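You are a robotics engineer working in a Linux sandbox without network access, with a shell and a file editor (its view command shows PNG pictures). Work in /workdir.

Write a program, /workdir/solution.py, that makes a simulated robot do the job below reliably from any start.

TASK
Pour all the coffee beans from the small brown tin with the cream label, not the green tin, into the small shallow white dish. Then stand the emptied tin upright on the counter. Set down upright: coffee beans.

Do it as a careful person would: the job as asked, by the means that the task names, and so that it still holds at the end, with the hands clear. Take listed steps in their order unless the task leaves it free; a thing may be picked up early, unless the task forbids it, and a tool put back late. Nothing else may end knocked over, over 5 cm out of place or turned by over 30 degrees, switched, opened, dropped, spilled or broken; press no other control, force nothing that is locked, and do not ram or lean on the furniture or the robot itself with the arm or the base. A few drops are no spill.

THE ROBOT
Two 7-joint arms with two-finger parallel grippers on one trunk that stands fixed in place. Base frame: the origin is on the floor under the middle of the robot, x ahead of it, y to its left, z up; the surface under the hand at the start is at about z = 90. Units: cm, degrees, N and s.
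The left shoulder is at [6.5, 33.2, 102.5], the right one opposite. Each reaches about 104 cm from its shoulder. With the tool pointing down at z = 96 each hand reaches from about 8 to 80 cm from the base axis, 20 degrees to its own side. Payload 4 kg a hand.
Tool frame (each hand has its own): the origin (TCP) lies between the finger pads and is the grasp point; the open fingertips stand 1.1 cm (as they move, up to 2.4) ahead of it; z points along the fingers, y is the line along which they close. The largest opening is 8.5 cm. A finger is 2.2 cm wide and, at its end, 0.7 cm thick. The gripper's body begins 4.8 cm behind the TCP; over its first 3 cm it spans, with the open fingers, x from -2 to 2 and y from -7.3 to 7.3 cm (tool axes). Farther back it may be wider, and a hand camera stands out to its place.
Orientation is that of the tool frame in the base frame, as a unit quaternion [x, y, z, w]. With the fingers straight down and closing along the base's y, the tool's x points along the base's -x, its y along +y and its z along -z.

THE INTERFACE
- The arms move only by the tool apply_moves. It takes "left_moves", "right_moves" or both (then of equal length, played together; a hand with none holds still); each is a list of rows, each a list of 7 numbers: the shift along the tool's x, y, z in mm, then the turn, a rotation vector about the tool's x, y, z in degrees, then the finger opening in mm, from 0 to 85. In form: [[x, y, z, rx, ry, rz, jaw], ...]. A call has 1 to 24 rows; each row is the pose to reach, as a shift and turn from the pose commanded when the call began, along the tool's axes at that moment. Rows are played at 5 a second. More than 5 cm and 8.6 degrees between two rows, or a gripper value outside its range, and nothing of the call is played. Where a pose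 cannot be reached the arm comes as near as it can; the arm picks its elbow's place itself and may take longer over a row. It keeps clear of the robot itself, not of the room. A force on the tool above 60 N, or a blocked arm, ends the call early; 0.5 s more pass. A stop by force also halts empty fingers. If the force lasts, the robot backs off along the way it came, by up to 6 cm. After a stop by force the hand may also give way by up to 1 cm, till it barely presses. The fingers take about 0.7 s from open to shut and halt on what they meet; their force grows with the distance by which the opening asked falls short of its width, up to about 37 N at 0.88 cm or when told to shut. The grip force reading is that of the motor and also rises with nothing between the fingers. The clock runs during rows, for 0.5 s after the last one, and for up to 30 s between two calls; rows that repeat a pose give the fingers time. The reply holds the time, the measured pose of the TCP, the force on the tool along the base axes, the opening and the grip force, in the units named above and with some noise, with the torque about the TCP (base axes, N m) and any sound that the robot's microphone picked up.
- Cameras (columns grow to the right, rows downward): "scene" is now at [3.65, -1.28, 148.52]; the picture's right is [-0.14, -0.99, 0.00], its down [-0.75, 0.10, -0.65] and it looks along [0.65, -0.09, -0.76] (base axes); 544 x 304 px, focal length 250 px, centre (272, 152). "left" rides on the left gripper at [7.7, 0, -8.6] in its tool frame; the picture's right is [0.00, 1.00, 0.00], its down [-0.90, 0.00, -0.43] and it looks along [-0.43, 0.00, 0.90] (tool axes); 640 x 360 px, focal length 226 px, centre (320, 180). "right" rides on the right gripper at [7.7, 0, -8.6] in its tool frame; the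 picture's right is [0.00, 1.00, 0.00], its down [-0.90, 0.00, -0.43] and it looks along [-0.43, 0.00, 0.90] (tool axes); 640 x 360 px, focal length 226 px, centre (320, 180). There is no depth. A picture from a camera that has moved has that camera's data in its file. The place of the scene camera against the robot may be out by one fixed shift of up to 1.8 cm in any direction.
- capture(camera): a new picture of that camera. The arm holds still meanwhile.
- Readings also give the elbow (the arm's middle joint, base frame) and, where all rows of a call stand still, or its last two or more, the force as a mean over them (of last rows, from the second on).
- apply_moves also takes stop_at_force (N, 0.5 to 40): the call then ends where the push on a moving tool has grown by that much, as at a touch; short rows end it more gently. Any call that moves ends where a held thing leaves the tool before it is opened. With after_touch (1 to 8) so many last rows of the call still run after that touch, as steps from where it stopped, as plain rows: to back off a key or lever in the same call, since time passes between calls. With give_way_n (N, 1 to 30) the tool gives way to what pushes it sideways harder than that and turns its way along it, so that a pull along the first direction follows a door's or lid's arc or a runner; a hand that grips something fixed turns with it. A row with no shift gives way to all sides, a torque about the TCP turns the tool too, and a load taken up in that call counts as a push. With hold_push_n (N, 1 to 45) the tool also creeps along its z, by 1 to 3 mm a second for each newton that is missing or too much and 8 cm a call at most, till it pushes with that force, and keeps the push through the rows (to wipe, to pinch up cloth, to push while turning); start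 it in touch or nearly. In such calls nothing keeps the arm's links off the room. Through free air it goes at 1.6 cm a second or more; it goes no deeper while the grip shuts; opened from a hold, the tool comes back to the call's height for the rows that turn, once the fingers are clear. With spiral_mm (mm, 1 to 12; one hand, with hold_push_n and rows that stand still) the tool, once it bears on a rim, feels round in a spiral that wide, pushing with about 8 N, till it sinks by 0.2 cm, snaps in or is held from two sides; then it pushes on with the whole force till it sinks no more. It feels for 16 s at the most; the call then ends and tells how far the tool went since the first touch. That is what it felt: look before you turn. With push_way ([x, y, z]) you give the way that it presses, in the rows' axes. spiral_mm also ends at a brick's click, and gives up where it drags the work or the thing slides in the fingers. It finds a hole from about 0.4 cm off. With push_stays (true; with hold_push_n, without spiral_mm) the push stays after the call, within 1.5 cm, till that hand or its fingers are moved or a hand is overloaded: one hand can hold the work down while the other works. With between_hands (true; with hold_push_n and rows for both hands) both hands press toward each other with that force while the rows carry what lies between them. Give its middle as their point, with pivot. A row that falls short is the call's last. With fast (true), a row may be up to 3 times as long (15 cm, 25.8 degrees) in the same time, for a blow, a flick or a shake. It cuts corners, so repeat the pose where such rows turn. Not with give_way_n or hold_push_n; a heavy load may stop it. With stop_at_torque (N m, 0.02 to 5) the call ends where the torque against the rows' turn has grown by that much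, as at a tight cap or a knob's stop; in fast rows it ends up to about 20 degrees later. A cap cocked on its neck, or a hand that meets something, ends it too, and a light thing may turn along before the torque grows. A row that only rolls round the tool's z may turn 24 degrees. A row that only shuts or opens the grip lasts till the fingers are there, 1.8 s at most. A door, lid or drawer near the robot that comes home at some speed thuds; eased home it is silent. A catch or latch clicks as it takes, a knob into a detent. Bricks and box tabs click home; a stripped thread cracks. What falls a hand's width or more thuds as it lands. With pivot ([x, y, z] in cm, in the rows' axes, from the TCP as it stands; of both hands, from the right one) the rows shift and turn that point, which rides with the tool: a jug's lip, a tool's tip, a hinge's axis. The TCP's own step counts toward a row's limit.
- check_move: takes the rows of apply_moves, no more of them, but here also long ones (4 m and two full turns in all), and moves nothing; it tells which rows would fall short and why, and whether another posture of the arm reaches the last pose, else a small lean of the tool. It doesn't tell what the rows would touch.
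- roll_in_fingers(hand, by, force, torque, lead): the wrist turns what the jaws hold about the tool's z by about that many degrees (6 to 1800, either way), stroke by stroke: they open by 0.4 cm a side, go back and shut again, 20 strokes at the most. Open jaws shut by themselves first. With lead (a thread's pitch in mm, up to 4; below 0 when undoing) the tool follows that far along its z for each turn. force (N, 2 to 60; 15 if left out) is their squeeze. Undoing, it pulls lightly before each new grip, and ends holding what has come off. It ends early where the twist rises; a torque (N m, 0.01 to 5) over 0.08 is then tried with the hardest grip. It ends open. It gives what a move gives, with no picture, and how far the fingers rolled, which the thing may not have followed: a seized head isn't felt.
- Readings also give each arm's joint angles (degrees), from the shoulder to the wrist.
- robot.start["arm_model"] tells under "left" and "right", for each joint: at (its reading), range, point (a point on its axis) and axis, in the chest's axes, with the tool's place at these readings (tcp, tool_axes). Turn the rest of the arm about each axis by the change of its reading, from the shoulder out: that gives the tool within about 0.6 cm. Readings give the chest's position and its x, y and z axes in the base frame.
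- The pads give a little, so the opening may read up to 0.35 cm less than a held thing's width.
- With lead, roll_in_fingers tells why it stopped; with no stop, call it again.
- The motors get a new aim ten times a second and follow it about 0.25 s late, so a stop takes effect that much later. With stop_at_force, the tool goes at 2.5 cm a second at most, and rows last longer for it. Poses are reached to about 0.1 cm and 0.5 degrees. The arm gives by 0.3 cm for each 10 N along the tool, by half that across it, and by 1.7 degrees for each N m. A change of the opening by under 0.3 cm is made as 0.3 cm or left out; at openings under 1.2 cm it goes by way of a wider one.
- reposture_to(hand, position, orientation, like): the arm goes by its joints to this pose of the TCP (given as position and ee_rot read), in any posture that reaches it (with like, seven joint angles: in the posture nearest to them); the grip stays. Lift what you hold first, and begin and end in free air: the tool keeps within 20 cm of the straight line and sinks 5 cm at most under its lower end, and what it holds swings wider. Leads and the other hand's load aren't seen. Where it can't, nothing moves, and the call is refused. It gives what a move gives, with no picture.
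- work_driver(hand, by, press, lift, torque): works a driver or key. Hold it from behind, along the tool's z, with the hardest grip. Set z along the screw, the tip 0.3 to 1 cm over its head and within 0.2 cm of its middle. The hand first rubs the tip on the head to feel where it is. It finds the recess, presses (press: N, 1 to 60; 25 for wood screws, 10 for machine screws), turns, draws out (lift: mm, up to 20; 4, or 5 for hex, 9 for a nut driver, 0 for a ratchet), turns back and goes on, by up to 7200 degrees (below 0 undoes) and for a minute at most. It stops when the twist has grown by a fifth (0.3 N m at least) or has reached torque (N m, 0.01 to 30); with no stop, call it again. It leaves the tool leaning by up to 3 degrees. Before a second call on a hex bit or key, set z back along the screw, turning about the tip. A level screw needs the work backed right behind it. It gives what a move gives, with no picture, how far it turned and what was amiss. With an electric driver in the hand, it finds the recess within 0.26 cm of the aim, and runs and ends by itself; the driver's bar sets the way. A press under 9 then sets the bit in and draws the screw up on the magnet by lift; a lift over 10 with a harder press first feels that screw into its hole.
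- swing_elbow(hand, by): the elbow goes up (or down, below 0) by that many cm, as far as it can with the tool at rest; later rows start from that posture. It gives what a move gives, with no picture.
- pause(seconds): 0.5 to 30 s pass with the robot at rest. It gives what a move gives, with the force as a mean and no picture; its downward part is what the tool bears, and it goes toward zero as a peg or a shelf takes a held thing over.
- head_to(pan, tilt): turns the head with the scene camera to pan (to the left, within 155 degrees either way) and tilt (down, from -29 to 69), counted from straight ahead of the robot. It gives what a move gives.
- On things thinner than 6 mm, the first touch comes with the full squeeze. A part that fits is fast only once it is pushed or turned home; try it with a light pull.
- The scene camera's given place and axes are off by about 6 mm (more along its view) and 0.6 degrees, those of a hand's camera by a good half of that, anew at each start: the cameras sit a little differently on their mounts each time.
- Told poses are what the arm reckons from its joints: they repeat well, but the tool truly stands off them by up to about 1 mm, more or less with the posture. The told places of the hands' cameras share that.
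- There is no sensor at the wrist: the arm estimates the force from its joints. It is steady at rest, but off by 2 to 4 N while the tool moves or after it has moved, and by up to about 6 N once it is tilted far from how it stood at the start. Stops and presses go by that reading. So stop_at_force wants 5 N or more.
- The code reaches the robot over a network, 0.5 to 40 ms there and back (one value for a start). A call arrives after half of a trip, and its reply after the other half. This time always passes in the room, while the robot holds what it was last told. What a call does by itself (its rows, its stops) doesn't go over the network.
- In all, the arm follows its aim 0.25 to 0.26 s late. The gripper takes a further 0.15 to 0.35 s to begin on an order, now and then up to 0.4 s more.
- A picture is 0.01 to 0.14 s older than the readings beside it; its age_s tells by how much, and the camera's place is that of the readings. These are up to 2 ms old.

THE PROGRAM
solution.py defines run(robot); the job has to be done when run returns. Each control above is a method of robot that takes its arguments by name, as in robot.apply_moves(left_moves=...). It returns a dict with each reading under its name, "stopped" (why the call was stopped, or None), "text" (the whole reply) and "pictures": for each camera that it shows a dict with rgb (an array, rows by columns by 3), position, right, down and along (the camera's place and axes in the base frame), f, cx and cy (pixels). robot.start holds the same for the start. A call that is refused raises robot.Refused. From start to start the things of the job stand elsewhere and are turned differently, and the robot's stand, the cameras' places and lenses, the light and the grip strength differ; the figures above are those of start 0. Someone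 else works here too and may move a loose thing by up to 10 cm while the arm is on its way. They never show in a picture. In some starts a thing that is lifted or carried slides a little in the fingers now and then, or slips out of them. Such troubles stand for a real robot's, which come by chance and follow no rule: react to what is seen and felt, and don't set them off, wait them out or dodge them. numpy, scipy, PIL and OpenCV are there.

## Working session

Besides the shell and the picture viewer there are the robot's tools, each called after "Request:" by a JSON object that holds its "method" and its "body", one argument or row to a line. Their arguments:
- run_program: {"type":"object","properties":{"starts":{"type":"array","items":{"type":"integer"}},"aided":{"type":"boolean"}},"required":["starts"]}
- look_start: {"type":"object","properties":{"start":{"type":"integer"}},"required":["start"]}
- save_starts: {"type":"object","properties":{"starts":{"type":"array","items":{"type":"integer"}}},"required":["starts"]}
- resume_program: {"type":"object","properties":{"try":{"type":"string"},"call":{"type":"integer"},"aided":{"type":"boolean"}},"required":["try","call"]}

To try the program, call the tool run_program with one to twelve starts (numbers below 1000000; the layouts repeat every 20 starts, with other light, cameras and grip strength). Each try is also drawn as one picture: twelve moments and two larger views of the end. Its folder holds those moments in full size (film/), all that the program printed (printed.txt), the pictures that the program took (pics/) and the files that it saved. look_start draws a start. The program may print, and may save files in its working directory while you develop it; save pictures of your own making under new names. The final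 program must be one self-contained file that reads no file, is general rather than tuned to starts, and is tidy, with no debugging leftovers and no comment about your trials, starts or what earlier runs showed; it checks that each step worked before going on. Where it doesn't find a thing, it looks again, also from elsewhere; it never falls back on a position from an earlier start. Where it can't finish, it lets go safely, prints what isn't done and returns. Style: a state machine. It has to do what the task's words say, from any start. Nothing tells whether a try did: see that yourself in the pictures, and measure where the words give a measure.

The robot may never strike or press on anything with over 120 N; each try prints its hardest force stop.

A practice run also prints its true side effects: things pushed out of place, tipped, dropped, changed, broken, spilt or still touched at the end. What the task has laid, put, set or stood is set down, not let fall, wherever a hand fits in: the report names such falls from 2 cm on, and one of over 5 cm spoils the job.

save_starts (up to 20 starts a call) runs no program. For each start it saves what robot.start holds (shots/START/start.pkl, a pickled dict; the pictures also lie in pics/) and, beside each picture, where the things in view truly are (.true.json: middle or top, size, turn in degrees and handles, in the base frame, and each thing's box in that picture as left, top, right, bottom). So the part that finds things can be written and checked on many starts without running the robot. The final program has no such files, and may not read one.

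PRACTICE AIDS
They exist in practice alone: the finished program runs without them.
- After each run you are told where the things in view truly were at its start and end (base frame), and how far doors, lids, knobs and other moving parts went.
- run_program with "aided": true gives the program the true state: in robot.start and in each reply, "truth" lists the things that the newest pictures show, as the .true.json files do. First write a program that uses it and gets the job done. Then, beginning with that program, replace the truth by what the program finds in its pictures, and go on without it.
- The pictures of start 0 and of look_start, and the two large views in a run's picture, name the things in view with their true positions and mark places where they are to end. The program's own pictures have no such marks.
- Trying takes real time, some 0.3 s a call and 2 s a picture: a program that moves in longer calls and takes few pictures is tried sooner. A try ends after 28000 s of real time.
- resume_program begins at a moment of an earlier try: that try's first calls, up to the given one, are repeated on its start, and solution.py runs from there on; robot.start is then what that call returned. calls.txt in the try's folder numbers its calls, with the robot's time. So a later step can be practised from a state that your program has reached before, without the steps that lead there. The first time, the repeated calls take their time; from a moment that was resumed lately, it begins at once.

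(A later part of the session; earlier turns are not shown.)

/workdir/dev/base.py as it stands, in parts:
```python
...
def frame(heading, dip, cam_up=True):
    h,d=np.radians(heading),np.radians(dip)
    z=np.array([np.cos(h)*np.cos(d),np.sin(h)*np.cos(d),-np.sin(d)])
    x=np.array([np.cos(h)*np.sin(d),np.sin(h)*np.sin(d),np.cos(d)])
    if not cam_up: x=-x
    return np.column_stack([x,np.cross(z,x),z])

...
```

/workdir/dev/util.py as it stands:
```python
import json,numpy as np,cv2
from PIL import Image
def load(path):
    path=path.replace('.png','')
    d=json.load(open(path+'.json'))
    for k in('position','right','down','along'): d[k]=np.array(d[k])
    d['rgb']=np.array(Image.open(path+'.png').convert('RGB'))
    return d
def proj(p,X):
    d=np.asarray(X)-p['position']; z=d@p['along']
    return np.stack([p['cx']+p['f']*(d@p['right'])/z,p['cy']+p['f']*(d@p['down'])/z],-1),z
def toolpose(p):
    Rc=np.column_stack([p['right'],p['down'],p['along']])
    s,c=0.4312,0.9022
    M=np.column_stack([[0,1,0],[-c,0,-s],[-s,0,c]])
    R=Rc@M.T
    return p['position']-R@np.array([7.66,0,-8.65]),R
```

View /workdir/pics/a.png

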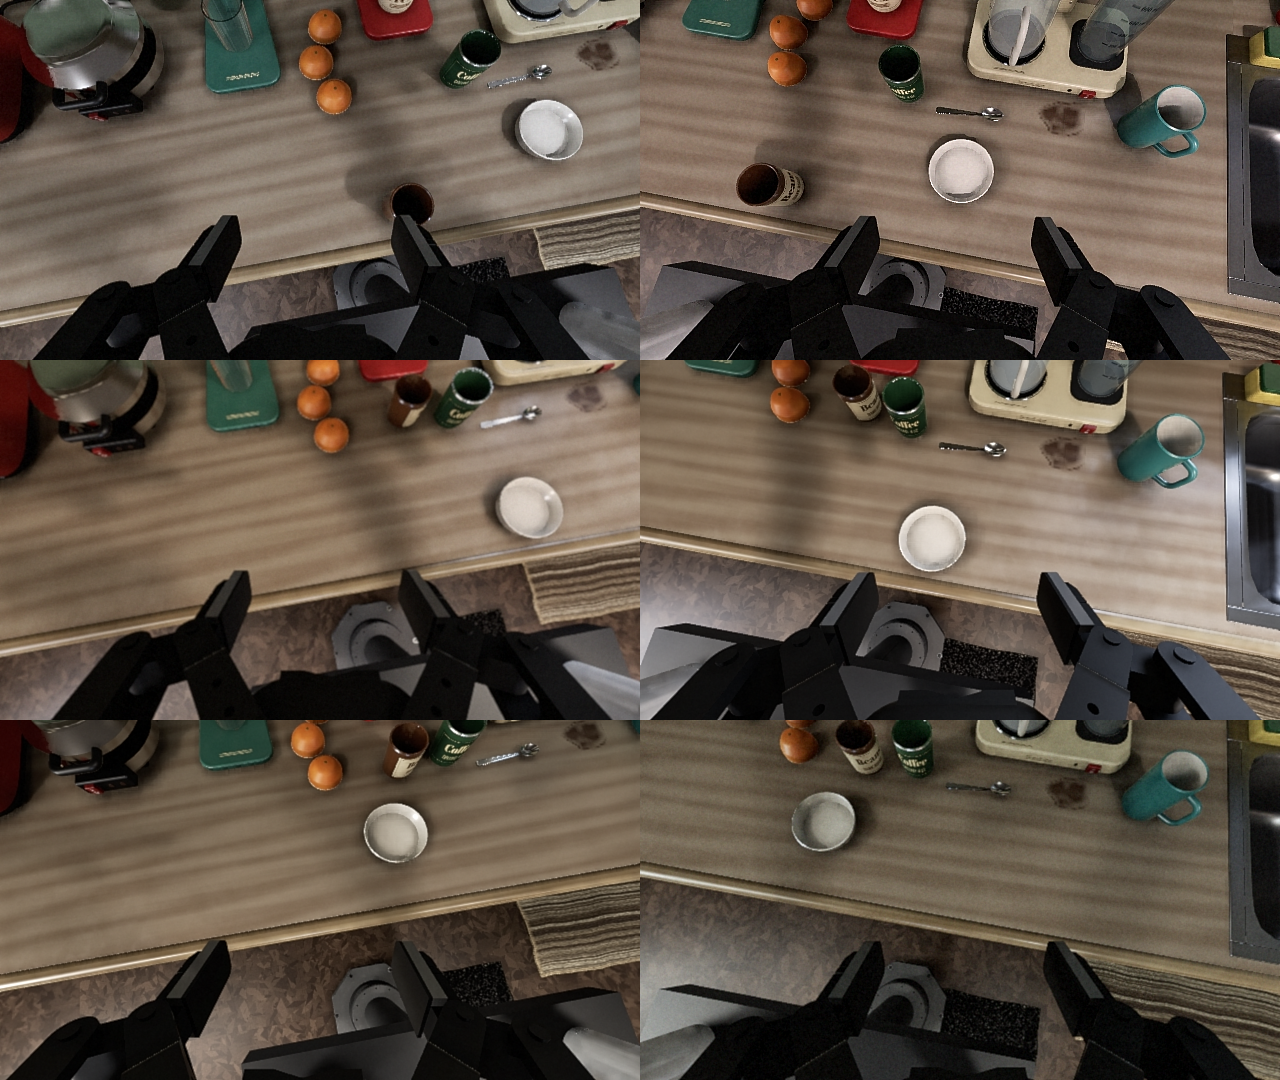

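```bash
cd /workdir/dev; cat > p1_head.py <<'E'
"""Pour the coffee beans from the brown tin into the white dish, then stand the tin on the counter.

The job is a state machine (class Job). Lengths are in cm and angles in degrees, in the base frame.
A pose is a pair (position, rotation matrix); a path is the same with a leading axis of steps.
"""
import cv2
import numpy as np
from scipy import ndimage
from scipy.spatial.transform import Rotation

UP = np.array([0.0, 0.0, 1.0])
COUNTER = 90.0
TIN_RADIUS, TIN_BORE, TIN_FOOT, TIN_HEIGHT = 3.5, 3.15, 3.0, 7.0
DISH_RADIUS, DISH_HEIGHT = 6.0, 2.3
SIDES = {"left": 1, "right": -1}


# ---------------------------------------------------------------- geometry

def turn(axis, degrees):
    """Rotation matrix about a unit axis; a stack of them for an array of angles."""
    return Rotation.from_rotvec(np.multiply.outer(degrees, np.asarray(axis, float)), degrees=True).as_matrix()


def level(heading):
    """Horizontal unit vector."""
    return np.array([np.cos(np.radians(heading)), np.sin(np.radians(heading)), 0.0])


def tool_frame(heading, dip):
    """Fingers along the heading and dipped below it, closing sideways, with the camera on top."""
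    cos, sin = np.cos(np.radians(dip)), np.sin(np.radians(dip))
    x, z = level(heading) * sin + UP * cos, level(heading) * cos - UP * sin
    return np.column_stack([x, np.cross(z, x), z])


def ring(radius, height=0.0, count=36):
    """Points of a level circle round the z axis."""
    angle = np.arange(count) * 2 * np.pi / count
    return np.column_stack([radius * np.cos(angle), radius * np.sin(angle), np.full(count, height)])


def above(xy, height):
    """The point at this height over a place on the counter."""
    return np.array([xy[0], xy[1], COUNTER + height])


def grid(*axes):
    """All combinations of the values on these axes, one in each row."""
    return np.stack(np.meshgrid(*axes, indexing="ij"), -1).reshape(-1, len(axes))


def span(reach, step):
    """Values from -reach to reach."""
    return np.arange(-reach, reach + step / 2, step)


def hand_balls(opening):
    """Balls (x, y, z, radius) in the tool frame that cover fingers, body, wrist and cameras."""
    half = opening / 2
    finger = [(0, half + 0.3, 0.4, 1.0), (0, half + 0.4, -1.2, 1.1), (0, half + 1.1, -3.3, 1.6),
              (0, 5.6, -5.8, 1.8), (0, 5.0, -8.2, 1.8), (0, 3.2, -5.2, 1.9), (5.2, 3.0, -15.2, 2.1)]
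    middle = [(0, 0, z, 3.9) for z in (-8.6, -13, -18, -23)]
    middle += [(0, 0, -27.5, 4.8), (0, 0, -31, 5.4), (7.8, 0, -9.8, 2.0)]
    return np.array(finger + [(x, -y, z, r) for x, y, z, r in finger] + middle)


def tool_pose(reply, side):
    return (np.array(reply[side + "_position"], float),
            Rotation.from_quat(reply[side + "_ee_rot"]).as_matrix())


def robot_balls(reply, side):
    """Balls (x, y, z, radius) in the base frame that cover a hand and its forearm."""
    position, rotation = tool_pose(reply, side)
    balls = hand_balls(reply[side + "_width"])
    balls[:, :3] = position + balls[:, :3] @ rotation.T
    forearm = np.linspace(position - 31 * rotation[:, 2], reply[side + "_elbow"], 8)
    return np.vstack([balls, np.column_stack([forearm, np.full(8, 5.5)])])


E
cat > p2_vision.py <<'E'
# ---------------------------------------------------------------- seeing

class View:
    """A picture with its camera. Colours are log ratios to the colour of the counter."""

    def __init__(self, reply, camera):
        picture = reply["pictures"][camera]
        self.position = np.array(picture["position"], float)
        self.axes = np.column_stack([picture["right"], picture["down"], picture["along"]])
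        self.focal, self.middle = picture["f"], np.array([picture["cx"], picture["cy"]])
        self.rgb = np.asarray(picture["rgb"], np.float32)[..., :3]
        self.open = self._unhidden(reply)
        log = np.log(cv2.GaussianBlur(self.rgb, (0, 0), 1.0) + 6)
        colour = np.dstack([log.mean(2), log[..., 0] - log[..., 1], log[..., 2] - log[..., 1]])
        strip = grid(np.arange(42.0, 70), np.arange(-45.0, 60), [COUNTER])
        known = self.sample(colour, strip)[self.sample(self.open, strip) > 0.99]
        self.colour = colour - np.median(known if len(known) > 50 else colour.reshape(-1, 3), 0)
        self.light, self.red, self.blue = np.moveaxis(self.colour, 2, 0)
        self.slope_u = cv2.Sobel(self.colour, cv2.CV_32F, 1, 0, scale=1 / 8)
        self.slope_v = cv2.Sobel(self.colour, cv2.CV_32F, 0, 1, scale=1 / 8)

    def project(self, points):
        """Pixel places of points; far outside the picture for those behind the camera."""
        local = (points - self.position) @ self.axes
        depth = local[..., 2:]
        return np.where(depth > 0.5, self.middle + self.focal * local[..., :2] / np.maximum(depth, 0.5), -1e4)

    def sample(self, image, points):
        return self.read(image, self.project(points))

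    @staticmethod
    def read(image, pixels):
        """Values of an image at pixel places; 0 outside it."""
        flat = pixels.reshape(-1, 2).astype(np.float32) - 0.5
        padded = np.resize(flat, (len(flat) // 1024 + 1, 1024, 2))
        values = cv2.remap(np.asarray(image, np.float32), padded, None, cv2.INTER_LINEAR)
        return values.reshape(-1, *image.shape[2:])[:len(flat)].reshape(pixels.shape[:-1] + image.shape[2:])

    def _unhidden(self, reply):
        """1 where the robot's own hands and forearms don't cover the picture."""
        rows, columns = self.rgb.shape[:2]
        pixels = grid(np.arange(rows), np.arange(columns))[:, ::-1]
        rays = np.column_stack([(pixels - self.middle) / self.focal, np.ones(len(pixels))]) @ self.axes.T
        rays /= np.linalg.norm(rays, axis=1, keepdims=True)
        free = np.ones(len(rays), bool)
        for ball in np.vstack([robot_balls(reply, side) for side in SIDES]):
            offset, radius = ball[:3] - self.position, ball[3] + 0.3
            if np.linalg.norm(offset) > radius + 1:
                free &= rays @ offset < np.sqrt(offset @ offset - radius ** 2)
        return free.reshape(rows, columns).astype(np.float32)

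    def bare(self):
        """Mask of the bare counter: smooth wood, and the sheen that runs on from it without an edge."""
        wood = (abs(self.red - 0.01) < 0.07) & (abs(self.blue) < 0.09) & (self.light > -1.1)
        sheen = (self.blue > 0) & (abs(self.red + 0.7 * self.blue) < 0.06) & (self.light > -0.5)
        fitting = (wood | sheen) & (self.open > 0)
        steep = np.sqrt((self.slope_u ** 2 + self.slope_v ** 2) @ np.array([1.0, 4.0, 4.0]))
        labels, count = ndimage.label(ndimage.binary_opening(fitting & (steep < 0.045), iterations=2))
        wooden = np.bincount(labels[wood], minlength=count + 1)
        wooden[0] = 0
        return ndimage.binary_dilation(wooden[labels] > 1500, iterations=3, mask=fitting)


class Room:
    """How high things may stand over each cell of the counter, by what the views saw of it bare."""
    CELL, CORNER, SHAPE = 0.5, np.array([25.0, -85.0]), (160, 340)
    LEVELS = np.array([0, 1, 2, 3, 4, 5, 6.5, 8, 10, 13, 17, 22, 36.0])

    def __init__(self):
        self.cells = self.CORNER + self.CELL * grid(*map(np.arange, self.SHAPE)).reshape(*self.SHAPE, 2)
        self.height = np.full(self.SHAPE, self.LEVELS[-1])

    def add(self, view):
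        bare = view.bare()
        for height in self.LEVELS[:-1]:
            seen = view.sample(bare, np.dstack([self.cells, np.full(self.SHAPE, COUNTER + height)])) > 0.99
            self.height[seen] = np.minimum(self.height[seen], height)


E
cat > t1.py <<'E'
import glob,json,sys,pickle,time
from util import *
exec(open('p1_head.py').read()+open('p2_vision.py').read())
def survey(s):
    rs=json.load(open(f'../runs/007_start{s}/survey.json')); vs=[]
    for r,c in zip(rs,('left','right')):
        r['pictures']={c:load(sorted(glob.glob(f'../runs/007_start{s}/pics/*_{c}.png'))[-1])}
        vs.append(View(r,c))
    return vs
def start(s,cams=('left','right')):
    d=pickle.load(open(f'../shots/{s}/start.pkl','rb')); return [View(d,c) for c in cams]
if __name__=='__main__':
    rows=[]
    for s in map(int,sys.argv[1:]):
        vs=survey(s); room=Room(); ims=[]
        for v in vs+start(s):
            room.add(v)
        for v in vs+start(s)[1:]:
            im=v.rgb.copy(); im[v.bare()]=im[v.bare()]*0.6+[0,0,90]; im[v.open==0]+=[50,0,0]; ims.append(cv2.resize(im.clip(0,255).astype('uint8'),(480,270)))
        H=cv2.applyColorMap((np.sqrt(room.height/36)*255).astype('uint8'),cv2.COLORMAP_JET)[::-1,::-1,::-1]
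        ims.append(cv2.resize(H,(574,270),interpolation=cv2.INTER_NEAREST)); rows.append(np.hstack(ims))
    Image.fromarray(np.vstack(rows)).save('../pics/a.png')
E
time python3 t1.py 6 8 10 7
```

```text
Traceback (most recent call last):
  File "/workdir/dev/t1.py", line 15, in <module>
    vs=survey(s); room=Room(); ims=[]
  File "/workdir/dev/t1.py", line 8, in survey
    vs.append(View(r,c))
              ~~~~^^^^^
  File "<string>", line 93, in __init__
  File "<string>", line 127, in _unhidden
  File "<string>", line 75, in robot_balls
  File "<string>", line 69, in tool_pose
KeyError: 'left_position'

real	0m0.556s
user	0m0.593s
sys	0m0.099s
```

View /workdir/pics/a.png

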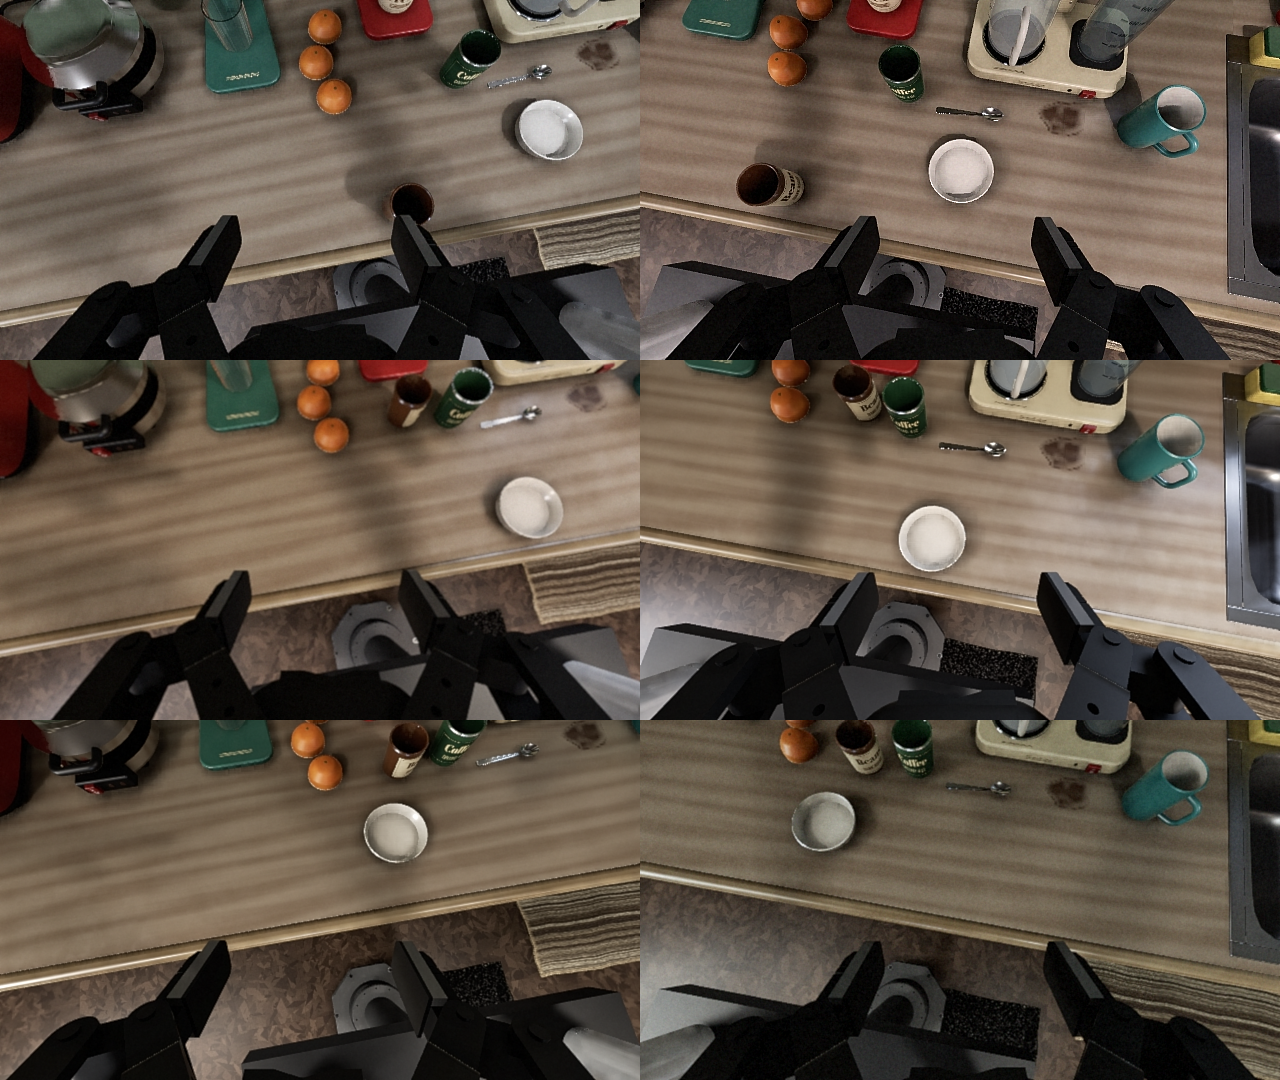

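```bash
cd /workdir/dev; python3 - <<'E'
import json
print(json.load(open('../runs/007_start0/survey.json'))[0].keys())
s=open('p2_vision.py').read()
s=s.replace('''    def __init__(self, reply, camera):
        picture = reply["pictures"][camera]
''','''    def __init__(self, picture, readings):
''').replace('self._unhidden(reply)','self._unhidden(readings)').replace('_unhidden(self, reply)','_unhidden(self, readings)').replace('robot_balls(reply, side) for','robot_balls(readings, side) for')
open('p2_vision.py','w').write(s)
s=open('t1.py').read()
s=s.replace('''        r['pictures']={c:load(sorted(glob.glob(f'../runs/007_start{s}/pics/*_{c}.png'))[-1])}
        vs.append(View(r,c))''','''        rd={}
        for n,g in SIDES.items():
            rd.update({n+'_position':[40,24*g,121],n+'_ee_rot':Rotation.from_matrix(tool_frame(-10*g,55)).as_quat(),n+'_width':8.5,n+'_elbow':[-7,37*g,142]})
        vs.append(View(load(sorted(glob.glob(f'../runs/007_start{s}/pics/*_{c}.png'))[-1]),rd))''').replace("View(d,c)","View(d['pictures'][c],d)")
open('t1.py','w').write(s)
E
time python3 t1.py 6 8 10 7
```

```text
dict_keys(['stopped', 'taken', 'truth'])
real	0m2.733s
user	0m4.232s
sys	0m0.115s
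```

View /workdir/pics/a.png

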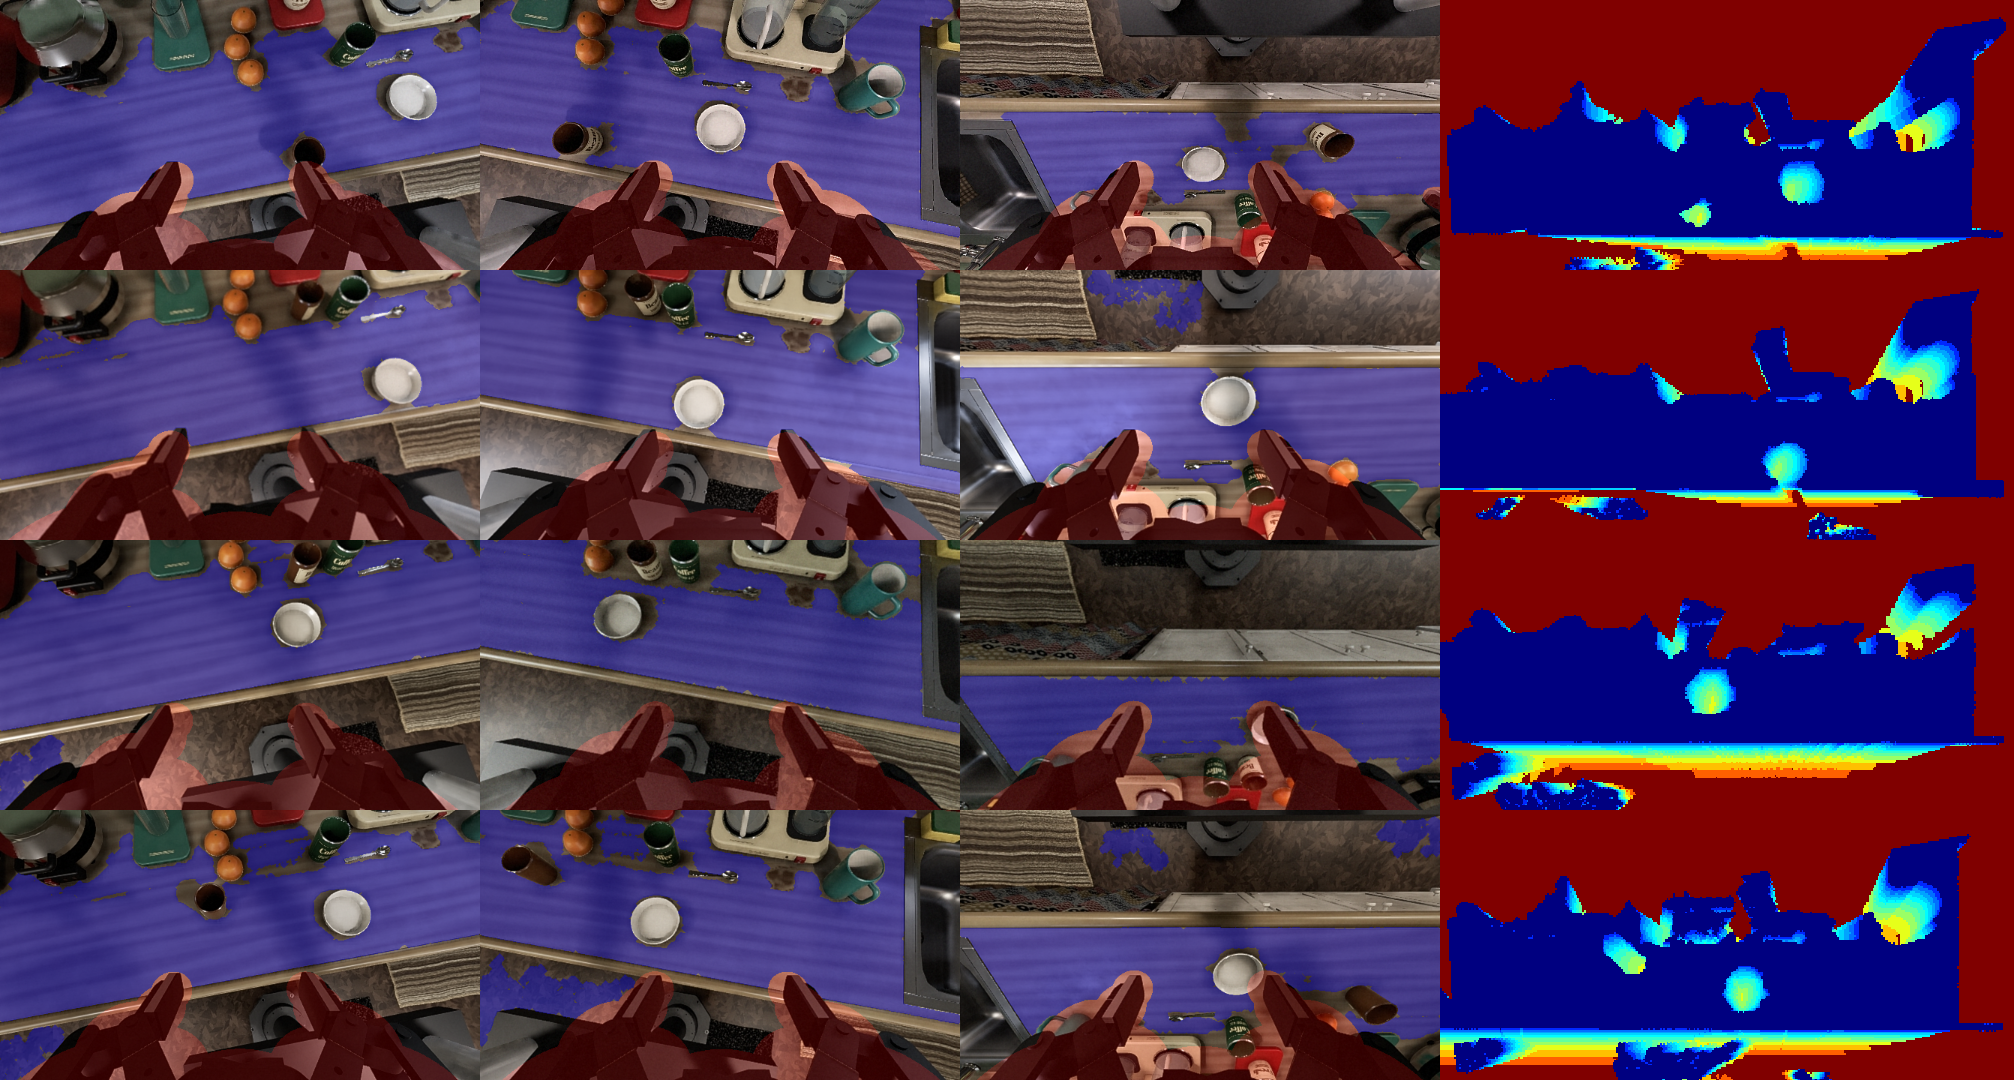

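```bash
cd /workdir/dev; cat > t2.py <<'E'
from t1 import *
def tr(s,n):
    for t in json.load(open(f'../shots/{s}/pics/000_scene.true.json'))['things']:
        if t['name']==n: return np.array(t['centre'][:2])
if __name__=='__main__':
    import matplotlib; matplotlib.use('Agg'); import matplotlib.pyplot as plt
E
python3 -c "import matplotlib" 2>&1; cat > t2.py <<'E'
from t1 import *
def tr(s,n):
    for t in json.load(open(f'../shots/{s}/pics/000_scene.true.json'))['things']:
        if t['name']==n: return np.array(t['centre'][:2])
if __name__=='__main__':
    np.set_printoptions(precision=2,suppress=True,linewidth=200)
    S={}
    for s in range(12):
        for v in survey(s):
            t=tr(s,'coffee bean cup'); d=tr(s,'butter dish'); o=tr(s,'orange half'); g=tr(s,'ground coffee tin')
            def wall(c,h):
                r=ring(3.0+h/14,h); return (above(c,0)+r)[(r[:,:2]@(v.position[:2]-c))>0.6*3.2*np.linalg.norm(v.position[:2]-c)]
            sets={'mouth':above(t,7)+ring(1.8),'rim':above(t,7)+ring(3.25),'wall':wall(t,3.5),'wall6':wall(t,6.2),'dish':above(d,2.3)+ring(3),'dishin':above(d,2.3)+ring(5.3),'dishout':above(d,2.3)+ring(7),'tinout':above(t,0)+ring(5)}
            if o is not None: sets['orange']=above(o,2)+ring(2.6)
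            if g is not None: sets['gmouth']=above(g,8)+ring(1.8); sets['grim']=above(g,8)+ring(3.2); sets['gwall']=wall(g,4)
            for k,P in sets.items():
                ok=v.sample(v.open,P)>.99
                S.setdefault(k,[]).append(v.sample(v.colour,P)[ok])
    for k,a in S.items():
        a=np.vstack(a); print(k.ljust(8),*[np.percentile(a[:,i],[3,20,50,80,97]) for i in range(3)])
E
python3 t2.py
```

```text
Traceback (most recent call last):
  File "<string>", line 1, in <module>
    import matplotlib
ModuleNotFoundError: No module named 'matplotlib'
mouth    [-2.92 -2.72 -2.25 -1.73 -1.2 ] [-0.14  0.02  0.38  0.61  0.69] [-0.49 -0.31 -0.07  0.11  0.2 ]
rim      [-2.56 -1.7  -0.93 -0.43  0.04] [-0.03  0.06  0.19  0.35  0.59] [-0.44 -0.21 -0.07  0.02  0.13]
wall     [-1.76 -1.16 -0.51  0.01  0.32] [-0.05 -0.02  0.12  0.36  0.47] [-0.42 -0.33 -0.11 -0.04  0.01]
wall6    [-1.6  -1.16 -0.71 -0.22  0.06] [-0.03  0.04  0.17  0.34  0.47] [-0.44 -0.29 -0.13 -0.03  0.05]
dish     [-0.01  0.41  0.53  0.6   0.67] [-0.13 -0.11 -0.1  -0.09 -0.08] [0.08 0.11 0.12 0.14 0.18]
dishin   [-0.2   0.12  0.43  0.58  0.68] [-0.13 -0.11 -0.1  -0.08 -0.05] [0.05 0.08 0.11 0.14 0.17]
dishout  [-0.84 -0.48 -0.2  -0.01  0.18] [-0.05 -0.02  0.    0.02  0.05] [-0.08 -0.03 -0.    0.02  0.08]
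tinout   [-2.74 -1.17 -0.54 -0.19  0.02] [-0.04  0.    0.03  0.11  0.62] [-0.4  -0.11 -0.03 -0.    0.11]
orange   [-1.14 -0.86 -0.41  0.03  0.26] [0.19 0.32 0.45 0.53 0.66] [-0.9  -0.73 -0.56 -0.38 -0.18]
gmouth   [-2.74 -2.44 -1.87 -1.26 -1.01] [-0.9  -0.83 -0.74 -0.45 -0.11] [-0.45 -0.39 -0.3  -0.11  0.1 ]
grim     [-2.7  -1.87 -1.01 -0.53 -0.06] [-0.84 -0.55 -0.26 -0.15 -0.03] [-0.43 -0.26 -0.12  0.02  0.13]
gwall    [-1.93 -1.43 -0.75 -0.16  0.19] [-0.71 -0.56 -0.18 -0.08 -0.05] [-0.4  -0.34 -0.22 -0.12 -0.07]
```

```bash
cd /workdir/dev; python3 - <<'E'
s=open('p2_vision.py').read()
s=s[:s.index('    def bare(self):')]
s=s.replace('''        self.slope_u = cv2.Sobel(self.colour, cv2.CV_32F, 1, 0, scale=1 / 8)
        self.slope_v = cv2.Sobel(self.colour, cv2.CV_32F, 0, 1, scale=1 / 8)
''','')
s+='''    def bare(self):
        """Mask of the bare counter: smooth wood, and the shade and sheen that run on from it without an edge."""
        wood = (abs(self.red) < 0.06) & (abs(self.blue) < 0.08) & (self.light > -0.9)
        shade = (abs(self.red) < 0.13) & (abs(self.blue + 0.03) < 0.13) & (self.light > -1.5) & (self.light < -0.2)
        sheen = (self.blue > 0) & (abs(self.red + 0.7 * self.blue) < 0.06) & (self.light > -0.5)
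        fitting = (wood | shade | sheen) & (self.open > 0)
        slopes = sum(cv2.Sobel(self.colour, cv2.CV_32F, u, 1 - u, scale=1 / 8) ** 2 for u in (0, 1))
        smooth = np.sqrt(slopes @ np.array([1.0, 4.0, 4.0])) < np.where(shade, 0.065, 0.045)
        labels, count = ndimage.label(ndimage.binary_opening(fitting & smooth, iterations=2))
        wooden = np.bincount(labels[wood], minlength=count + 1)
        wooden[0] = 0
        return ndimage.binary_dilation(wooden[labels] > 1500, iterations=3, mask=fitting)

    def step(self, image, inner, outer, full, clear=None):
        """How surely (-1 to 1) the image rises by `full` from the inner to the outer points, and the share seen."""
        clear = self.open if clear is None else clear
        inner, outer = self.project(inner), self.project(outer)
        seen = self.read(clear, inner) * self.read(clear, outer)
        rise = np.clip((self.read(image, outer) - self.read(image, inner)) / full, -1, 1)
        return (rise * seen).sum(-1) / np.maximum(seen.sum(-1), 0.6 * seen.shape[-1])


def climb(score, start, steps, rounds=4):
    """Local search on ever finer grids for the values with the best score."""
    best, moves = np.array(start, float), grid(*[span(2, 1)] * len(start)) * steps
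    for _ in range(rounds):
        best = best + moves[np.argmax(score(best + moves))]
        moves = moves / 2
    return best, float(score(best[None])[0])


def places(near):
    """Places on the counter at which to look for a thing: round a known one, else everywhere."""
    if near is None:
        return grid(np.arange(32, 86, 0.7), np.arange(-65, 75, 0.7))
    return near + grid(span(14, 0.5), span(14, 0.5))


def circles(xy, radius, height):
    return np.column_stack([xy, np.full(len(xy), COUNTER)])[:, None] + ring(radius, height)


def find_tin(view, near=None):
    """Place and score of the standing tin: a round dark mouth in a brown rim."""
    dark = (view.light < -1.0) & (view.red > -0.22)
    brown = (view.red > 0.12) & (view.light < -0.4) & (view.blue > -0.55)
    green = view.red < -0.25

    def mouth(xy):
        def share(mask, *radii):
            return np.mean([view.sample(mask, circles(xy, r, TIN_HEIGHT)).mean(1) for r in radii], 0)
        rise = view.step(view.light, circles(xy, 2.4, TIN_HEIGHT), circles(xy, 4.1, TIN_HEIGHT), 0.9)
        return rise * share(dark, 0.8, 2.0) * np.minimum(share(brown, 2.6, 3.2) / 0.3, 1) - share(green, 2.6)

    def rim(xy):
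        outer = view.step(view.light, circles(xy, TIN_RADIUS - 0.2, TIN_HEIGHT),
                          circles(xy, TIN_RADIUS + 0.2, TIN_HEIGHT), 1.2)
        inner = view.step(view.light, circles(xy, TIN_BORE - 0.25, TIN_HEIGHT),
                          circles(xy, TIN_BORE + 0.15, TIN_HEIGHT), 1.2)
        return outer + inner

    spots = places(near)
    scores = mouth(spots)
    return climb(rim, spots[np.argmax(scores)], 0.25)[0], float(scores.max())


def find_dish(view, near=None, clear=None):
    """Place and score of the dish: a round white rim against the wood."""
    wood = 2.5 * (view.red - view.blue) - view.light
    white = (abs(view.red + 0.11) < 0.07) & (abs(view.blue - 0.14) < 0.1) & (view.light > -0.7)

    def rim(xy, width, full):
        return view.step(wood, circles(xy, DISH_RADIUS - width, DISH_HEIGHT),
                         circles(xy, DISH_RADIUS + width, DISH_HEIGHT), full, clear)

    spots = places(near)
    wall = view.sample(white, circles(spots, DISH_RADIUS - 0.8, DISH_HEIGHT)).mean(1)
    scores = rim(spots, 0.7, 0.5) * np.minimum(wall / 0.5, 1)
    place, sharp = climb(lambda xy: rim(xy, 0.25, 0.8), spots[np.argmax(scores)], 0.3)
    return place, min(float(scores.max()), sharp + 0.3)


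'''
open('p2_vision.py','w').write(s)
E
cat > t3.py <<'E'
from t2 import *
np.set_printoptions(precision=2,suppress=True,linewidth=200)
for s in range(20):
    vs=(survey(s) if s<12 else [])+start(s,('left','right','scene'))
    for n,f in(('coffee bean cup',find_tin),('butter dish',find_dish)):
        t=tr(s,n); o=[]
        for v in vs:
            xy,sc=f(v); e=np.linalg.norm(xy-t); o.append(f'{sc:.2f}/{e:4.1f}'+('!' if e>2.5 else ' '))
        print(s,n[:6],*o)
E
time python3 t3.py
```

```text
0 coffee 1.00/ 0.2  0.96/ 0.9  0.97/ 0.5  0.99/ 0.6  0.95/ 1.7 
0 butter 0.99/ 0.4  1.00/ 0.3  1.00/ 0.0  1.00/ 0.3  1.00/ 1.0 
1 coffee 1.00/ 0.4  0.98/ 0.6  1.00/ 0.3  0.98/ 0.3  1.00/ 1.5 
1 butter 0.96/ 0.5  1.00/ 0.2  0.99/ 0.4  1.00/ 0.2  0.96/ 1.2 
2 coffee 0.92/ 0.7  0.99/ 0.2  0.91/ 1.7  0.40/ 0.9  0.98/ 1.7 
2 butter 1.00/ 0.8  1.00/ 0.6  1.00/ 0.5  1.00/ 0.4  1.00/ 1.6 
3 coffee 0.99/ 0.3  0.93/ 0.4  0.97/ 0.5  0.97/ 0.8  0.99/ 1.1 
3 butter 1.00/ 0.8  1.00/ 0.3  0.97/ 0.6  1.00/ 0.2  1.00/ 1.3 
4 coffee 0.92/ 0.3  0.96/ 1.8  0.76/47.7! 0.98/ 0.3  0.98/ 1.4 
4 butter 0.99/ 0.8  1.00/ 0.5  0.97/ 1.2  0.99/ 0.6  0.90/ 1.0 
5 coffee 1.00/ 0.3  0.99/ 0.4  0.99/ 0.4  0.98/ 0.8  1.00/ 1.0 
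5 butter 1.00/ 1.1  1.00/ 0.6  0.95/ 0.2  1.00/ 0.7  0.89/ 1.1 
6 coffee 1.00/ 0.4  1.00/ 0.3  1.00/ 0.3  1.00/ 0.5  1.00/ 0.7 
6 butter 0.99/ 0.9  1.00/ 0.2  0.96/ 0.4  1.00/ 0.4  0.92/ 0.3 
7 coffee 1.00/ 0.3  0.99/ 0.3  0.43/35.5! 0.99/ 1.1  1.00/ 1.5 
7 butter 1.00/ 0.2  1.00/ 0.5  0.87/ 0.5  1.00/ 0.4  0.97/ 1.6 
8 coffee 0.92/ 0.5  0.96/ 1.0  0.88/ 2.3  0.36/46.0! 0.84/ 1.5 
8 butter 0.99/ 1.1  1.00/ 0.4  0.47/86.3! 1.00/ 0.3  0.85/ 1.0 
9 coffee 0.91/ 0.4  1.00/ 0.5  0.45/68.2! 0.93/ 0.7  0.95/ 1.0 
9 butter 0.98/ 0.5  1.00/ 0.9  1.00/ 0.5  1.00/ 0.4  1.00/ 1.0 
10 coffee 0.87/ 0.5  1.00/ 0.4  0.61/69.0! 0.10/63.7! 0.77/ 1.6 
10 butter 1.00/ 0.4  0.99/ 0.2  0.62/ 0.9  0.46/37.1! 0.94/ 0.8 
11 coffee 0.96/ 0.5  1.00/ 0.8  0.93/ 0.2  1.00/ 0.3  0.95/ 0.7 
11 butter 0.98/ 0.1  1.00/ 0.4  1.00/ 0.3  0.98/ 0.3  0.87/ 1.5 
12 coffee 0.96/ 0.5  0.96/ 0.5  0.99/ 3.0!
12 butter 0.88/ 0.2  1.00/ 0.4  0.96/ 2.6!
13 coffee 0.28/63.4! 0.37/ 1.4  1.00/ 1.8 
13 butter 1.00/ 0.2  0.98/ 0.7  1.00/ 1.5 
14 coffee 0.89/ 0.7  0.12/14.3! 0.76/ 1.8 
14 butter 0.96/ 0.7  1.00/ 0.4  0.90/ 1.9 
15 coffee 0.01/36.6! 0.97/ 0.4  0.88/ 1.3 
15 butter 0.99/ 0.7  1.00/ 0.4  1.00/ 0.5 
16 coffee 1.00/ 0.4  1.00/ 1.4  0.99/ 0.6 
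16 butter 1.00/ 0.2  0.96/ 0.3  0.88/ 1.1 
17 coffee 0.55/69.6! 0.85/ 0.4  0.63/ 6.5!
17 butter 1.00/ 0.6  1.00/ 0.7  1.00/ 1.0 
18 coffee 1.00/ 1.6  0.56/39.6! 0.93/ 1.7 
18 butter 1.00/ 0.6  1.00/ 0.7  0.95/ 2.3 
19 coffee 0.57/ 1.9  0.60/45.9! 0.90/ 1.9 
19 butter 1.00/ 0.6  1.00/ 0.4  0.85/ 1.1 
real	0m29.399s
user	0m31.594s
sys	0m2.805s
```

```bash
cd /workdir/dev; cat >> p2_vision.py <<'E'
def held_rings(pose, grips, radius, depth=0.0):
    """A circle round the axis of the held tin, `depth` below its rim, for each grip.

    A grip is the middle of the rim in the tool frame, and the tool's dip at which the tin is upright.
    """
    cos, sin = np.cos(np.radians(grips[:, 3:])), np.sin(np.radians(grips[:, 3:]))
    ahead, side, up = ring(radius, -depth, 48).T
    local = grips[:, None, :3] + np.stack([ahead * sin + up * cos, side + 0 * cos, ahead * cos - up * sin], -1)
    return pose[0] + local @ pose[1].T


def find_grip(view, pose, last):
    """The grip on the held tin and its score, from the inner and outer edge of the rim."""
    whole = np.ones_like(view.open)
    unlike = view.light - 1.5 * view.red

    def rim(grips, width=0.1):
        def edge(image, radius):
            return view.step(image, held_rings(pose, grips, radius - width),
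                             held_rings(pose, grips, radius + width), 0.5, whole)
        return (edge(unlike, TIN_RADIUS) + edge(view.light, TIN_BORE)) / 2

    tries = last + grid(span(2.4, 0.3), span(0.25, 0.25), span(2.4, 0.3), span(24, 8))
    best = tries[np.argsort(rim(tries, 0.17))[-4:]]
    return max((climb(rim, grip, [0.15, 0.1, 0.15, 3]) for grip in best), key=lambda found: found[1])


E
cat > t4.py <<'E'
from t1 import *
np.set_printoptions(precision=2,suppress=True,linewidth=200)
def handview(f):
    p=load(f); pos,R=toolpose(p); rd={}
    for n in SIDES: rd.update({n+'_position':pos,n+'_ee_rot':Rotation.from_matrix(R).as_quat(),n+'_width':6.7,n+'_elbow':pos+[0,0,200]})
    return View(p,rd),(pos,R)
def draw(v,pose,g,crop=(slice(120,360),slice(200,440))):
    im=(255*(v.rgb/255)**0.6).astype('uint8'); S=2; im=cv2.resize(im,None,fx=S,fy=S,interpolation=cv2.INTER_CUBIC)
    for r,d,c in((TIN_RADIUS,0,(0,255,0)),(TIN_BORE,0,(255,255,0)),(TIN_FOOT-.3,6.7,(0,255,255))):
        for q in v.project(held_rings(pose,g[None],r,d))[0]: cv2.circle(im,tuple((q*S).astype(int)),1,c,-1)
    return im[crop[0].start*S:crop[0].stop*S,crop[1].start*S:crop[1].stop*S]
if __name__=='__main__':
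    fs=[f'../runs/003_start0/pics/{k:03d}_left.png' for k in(11,13,16,18,25,44)]+[f'../runs/004_start0/pics/{k:03d}_left.png' for k in(16,23,30,34,37,45)]
    e=np.radians(25); g0=np.array([2.5*np.cos(e),0,-2.5*np.sin(e),25]); print(g0); ims=[]
    for f in fs:
        v,pose=handview(f); t=time.time(); g,sc=find_grip(v,pose,g0); print(f[-30:],g,round(sc,2),round(time.time()-t,2)); ims.append(draw(v,pose,g))
    Image.fromarray(np.vstack([np.hstack(ims[i:i+4]) for i in(0,4,8)])).save('../pics/a.png')
E
python3 t4.py
```

```text
[ 2.27  0.   -1.06 25.  ]
s/003_start0/pics/011_left.png [ 1.57 -0.1  -0.23 29.12] 0.81 0.21
s/003_start0/pics/013_left.png [ 1.38  0.11  0.42 23.75] 0.73 0.2
s/003_start0/pics/016_left.png [ 1.98 -0.03  0.24 23.5 ] 0.79 0.21
s/003_start0/pics/018_left.png [ 2.27 -0.1  -0.46 19.  ] 0.89 0.21
s/003_start0/pics/025_left.png [ 2.3  -0.11 -0.44 21.25] 0.89 0.21
s/003_start0/pics/044_left.png [ 2.34 -0.08 -0.48 20.88] 0.87 0.21
s/004_start0/pics/016_left.png [ 0.75 -0.14 -0.01 19.38] 0.9 0.21
s/004_start0/pics/023_left.png [ 0.73 -0.11  0.05 24.75] 0.87 0.21
s/004_start0/pics/030_left.png [ 0.11 -0.28  0.48 36.  ] 0.72 0.21
s/004_start0/pics/034_left.png [ 0.69 -0.09  0.03 23.25] 0.87 0.22
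s/004_start0/pics/037_left.png [ 0.43 -0.14  0.22 29.75] 0.79 0.21
s/004_start0/pics/045_left.png [ 0.77 -0.11  0.05 28.5 ] 0.76 0.21
```

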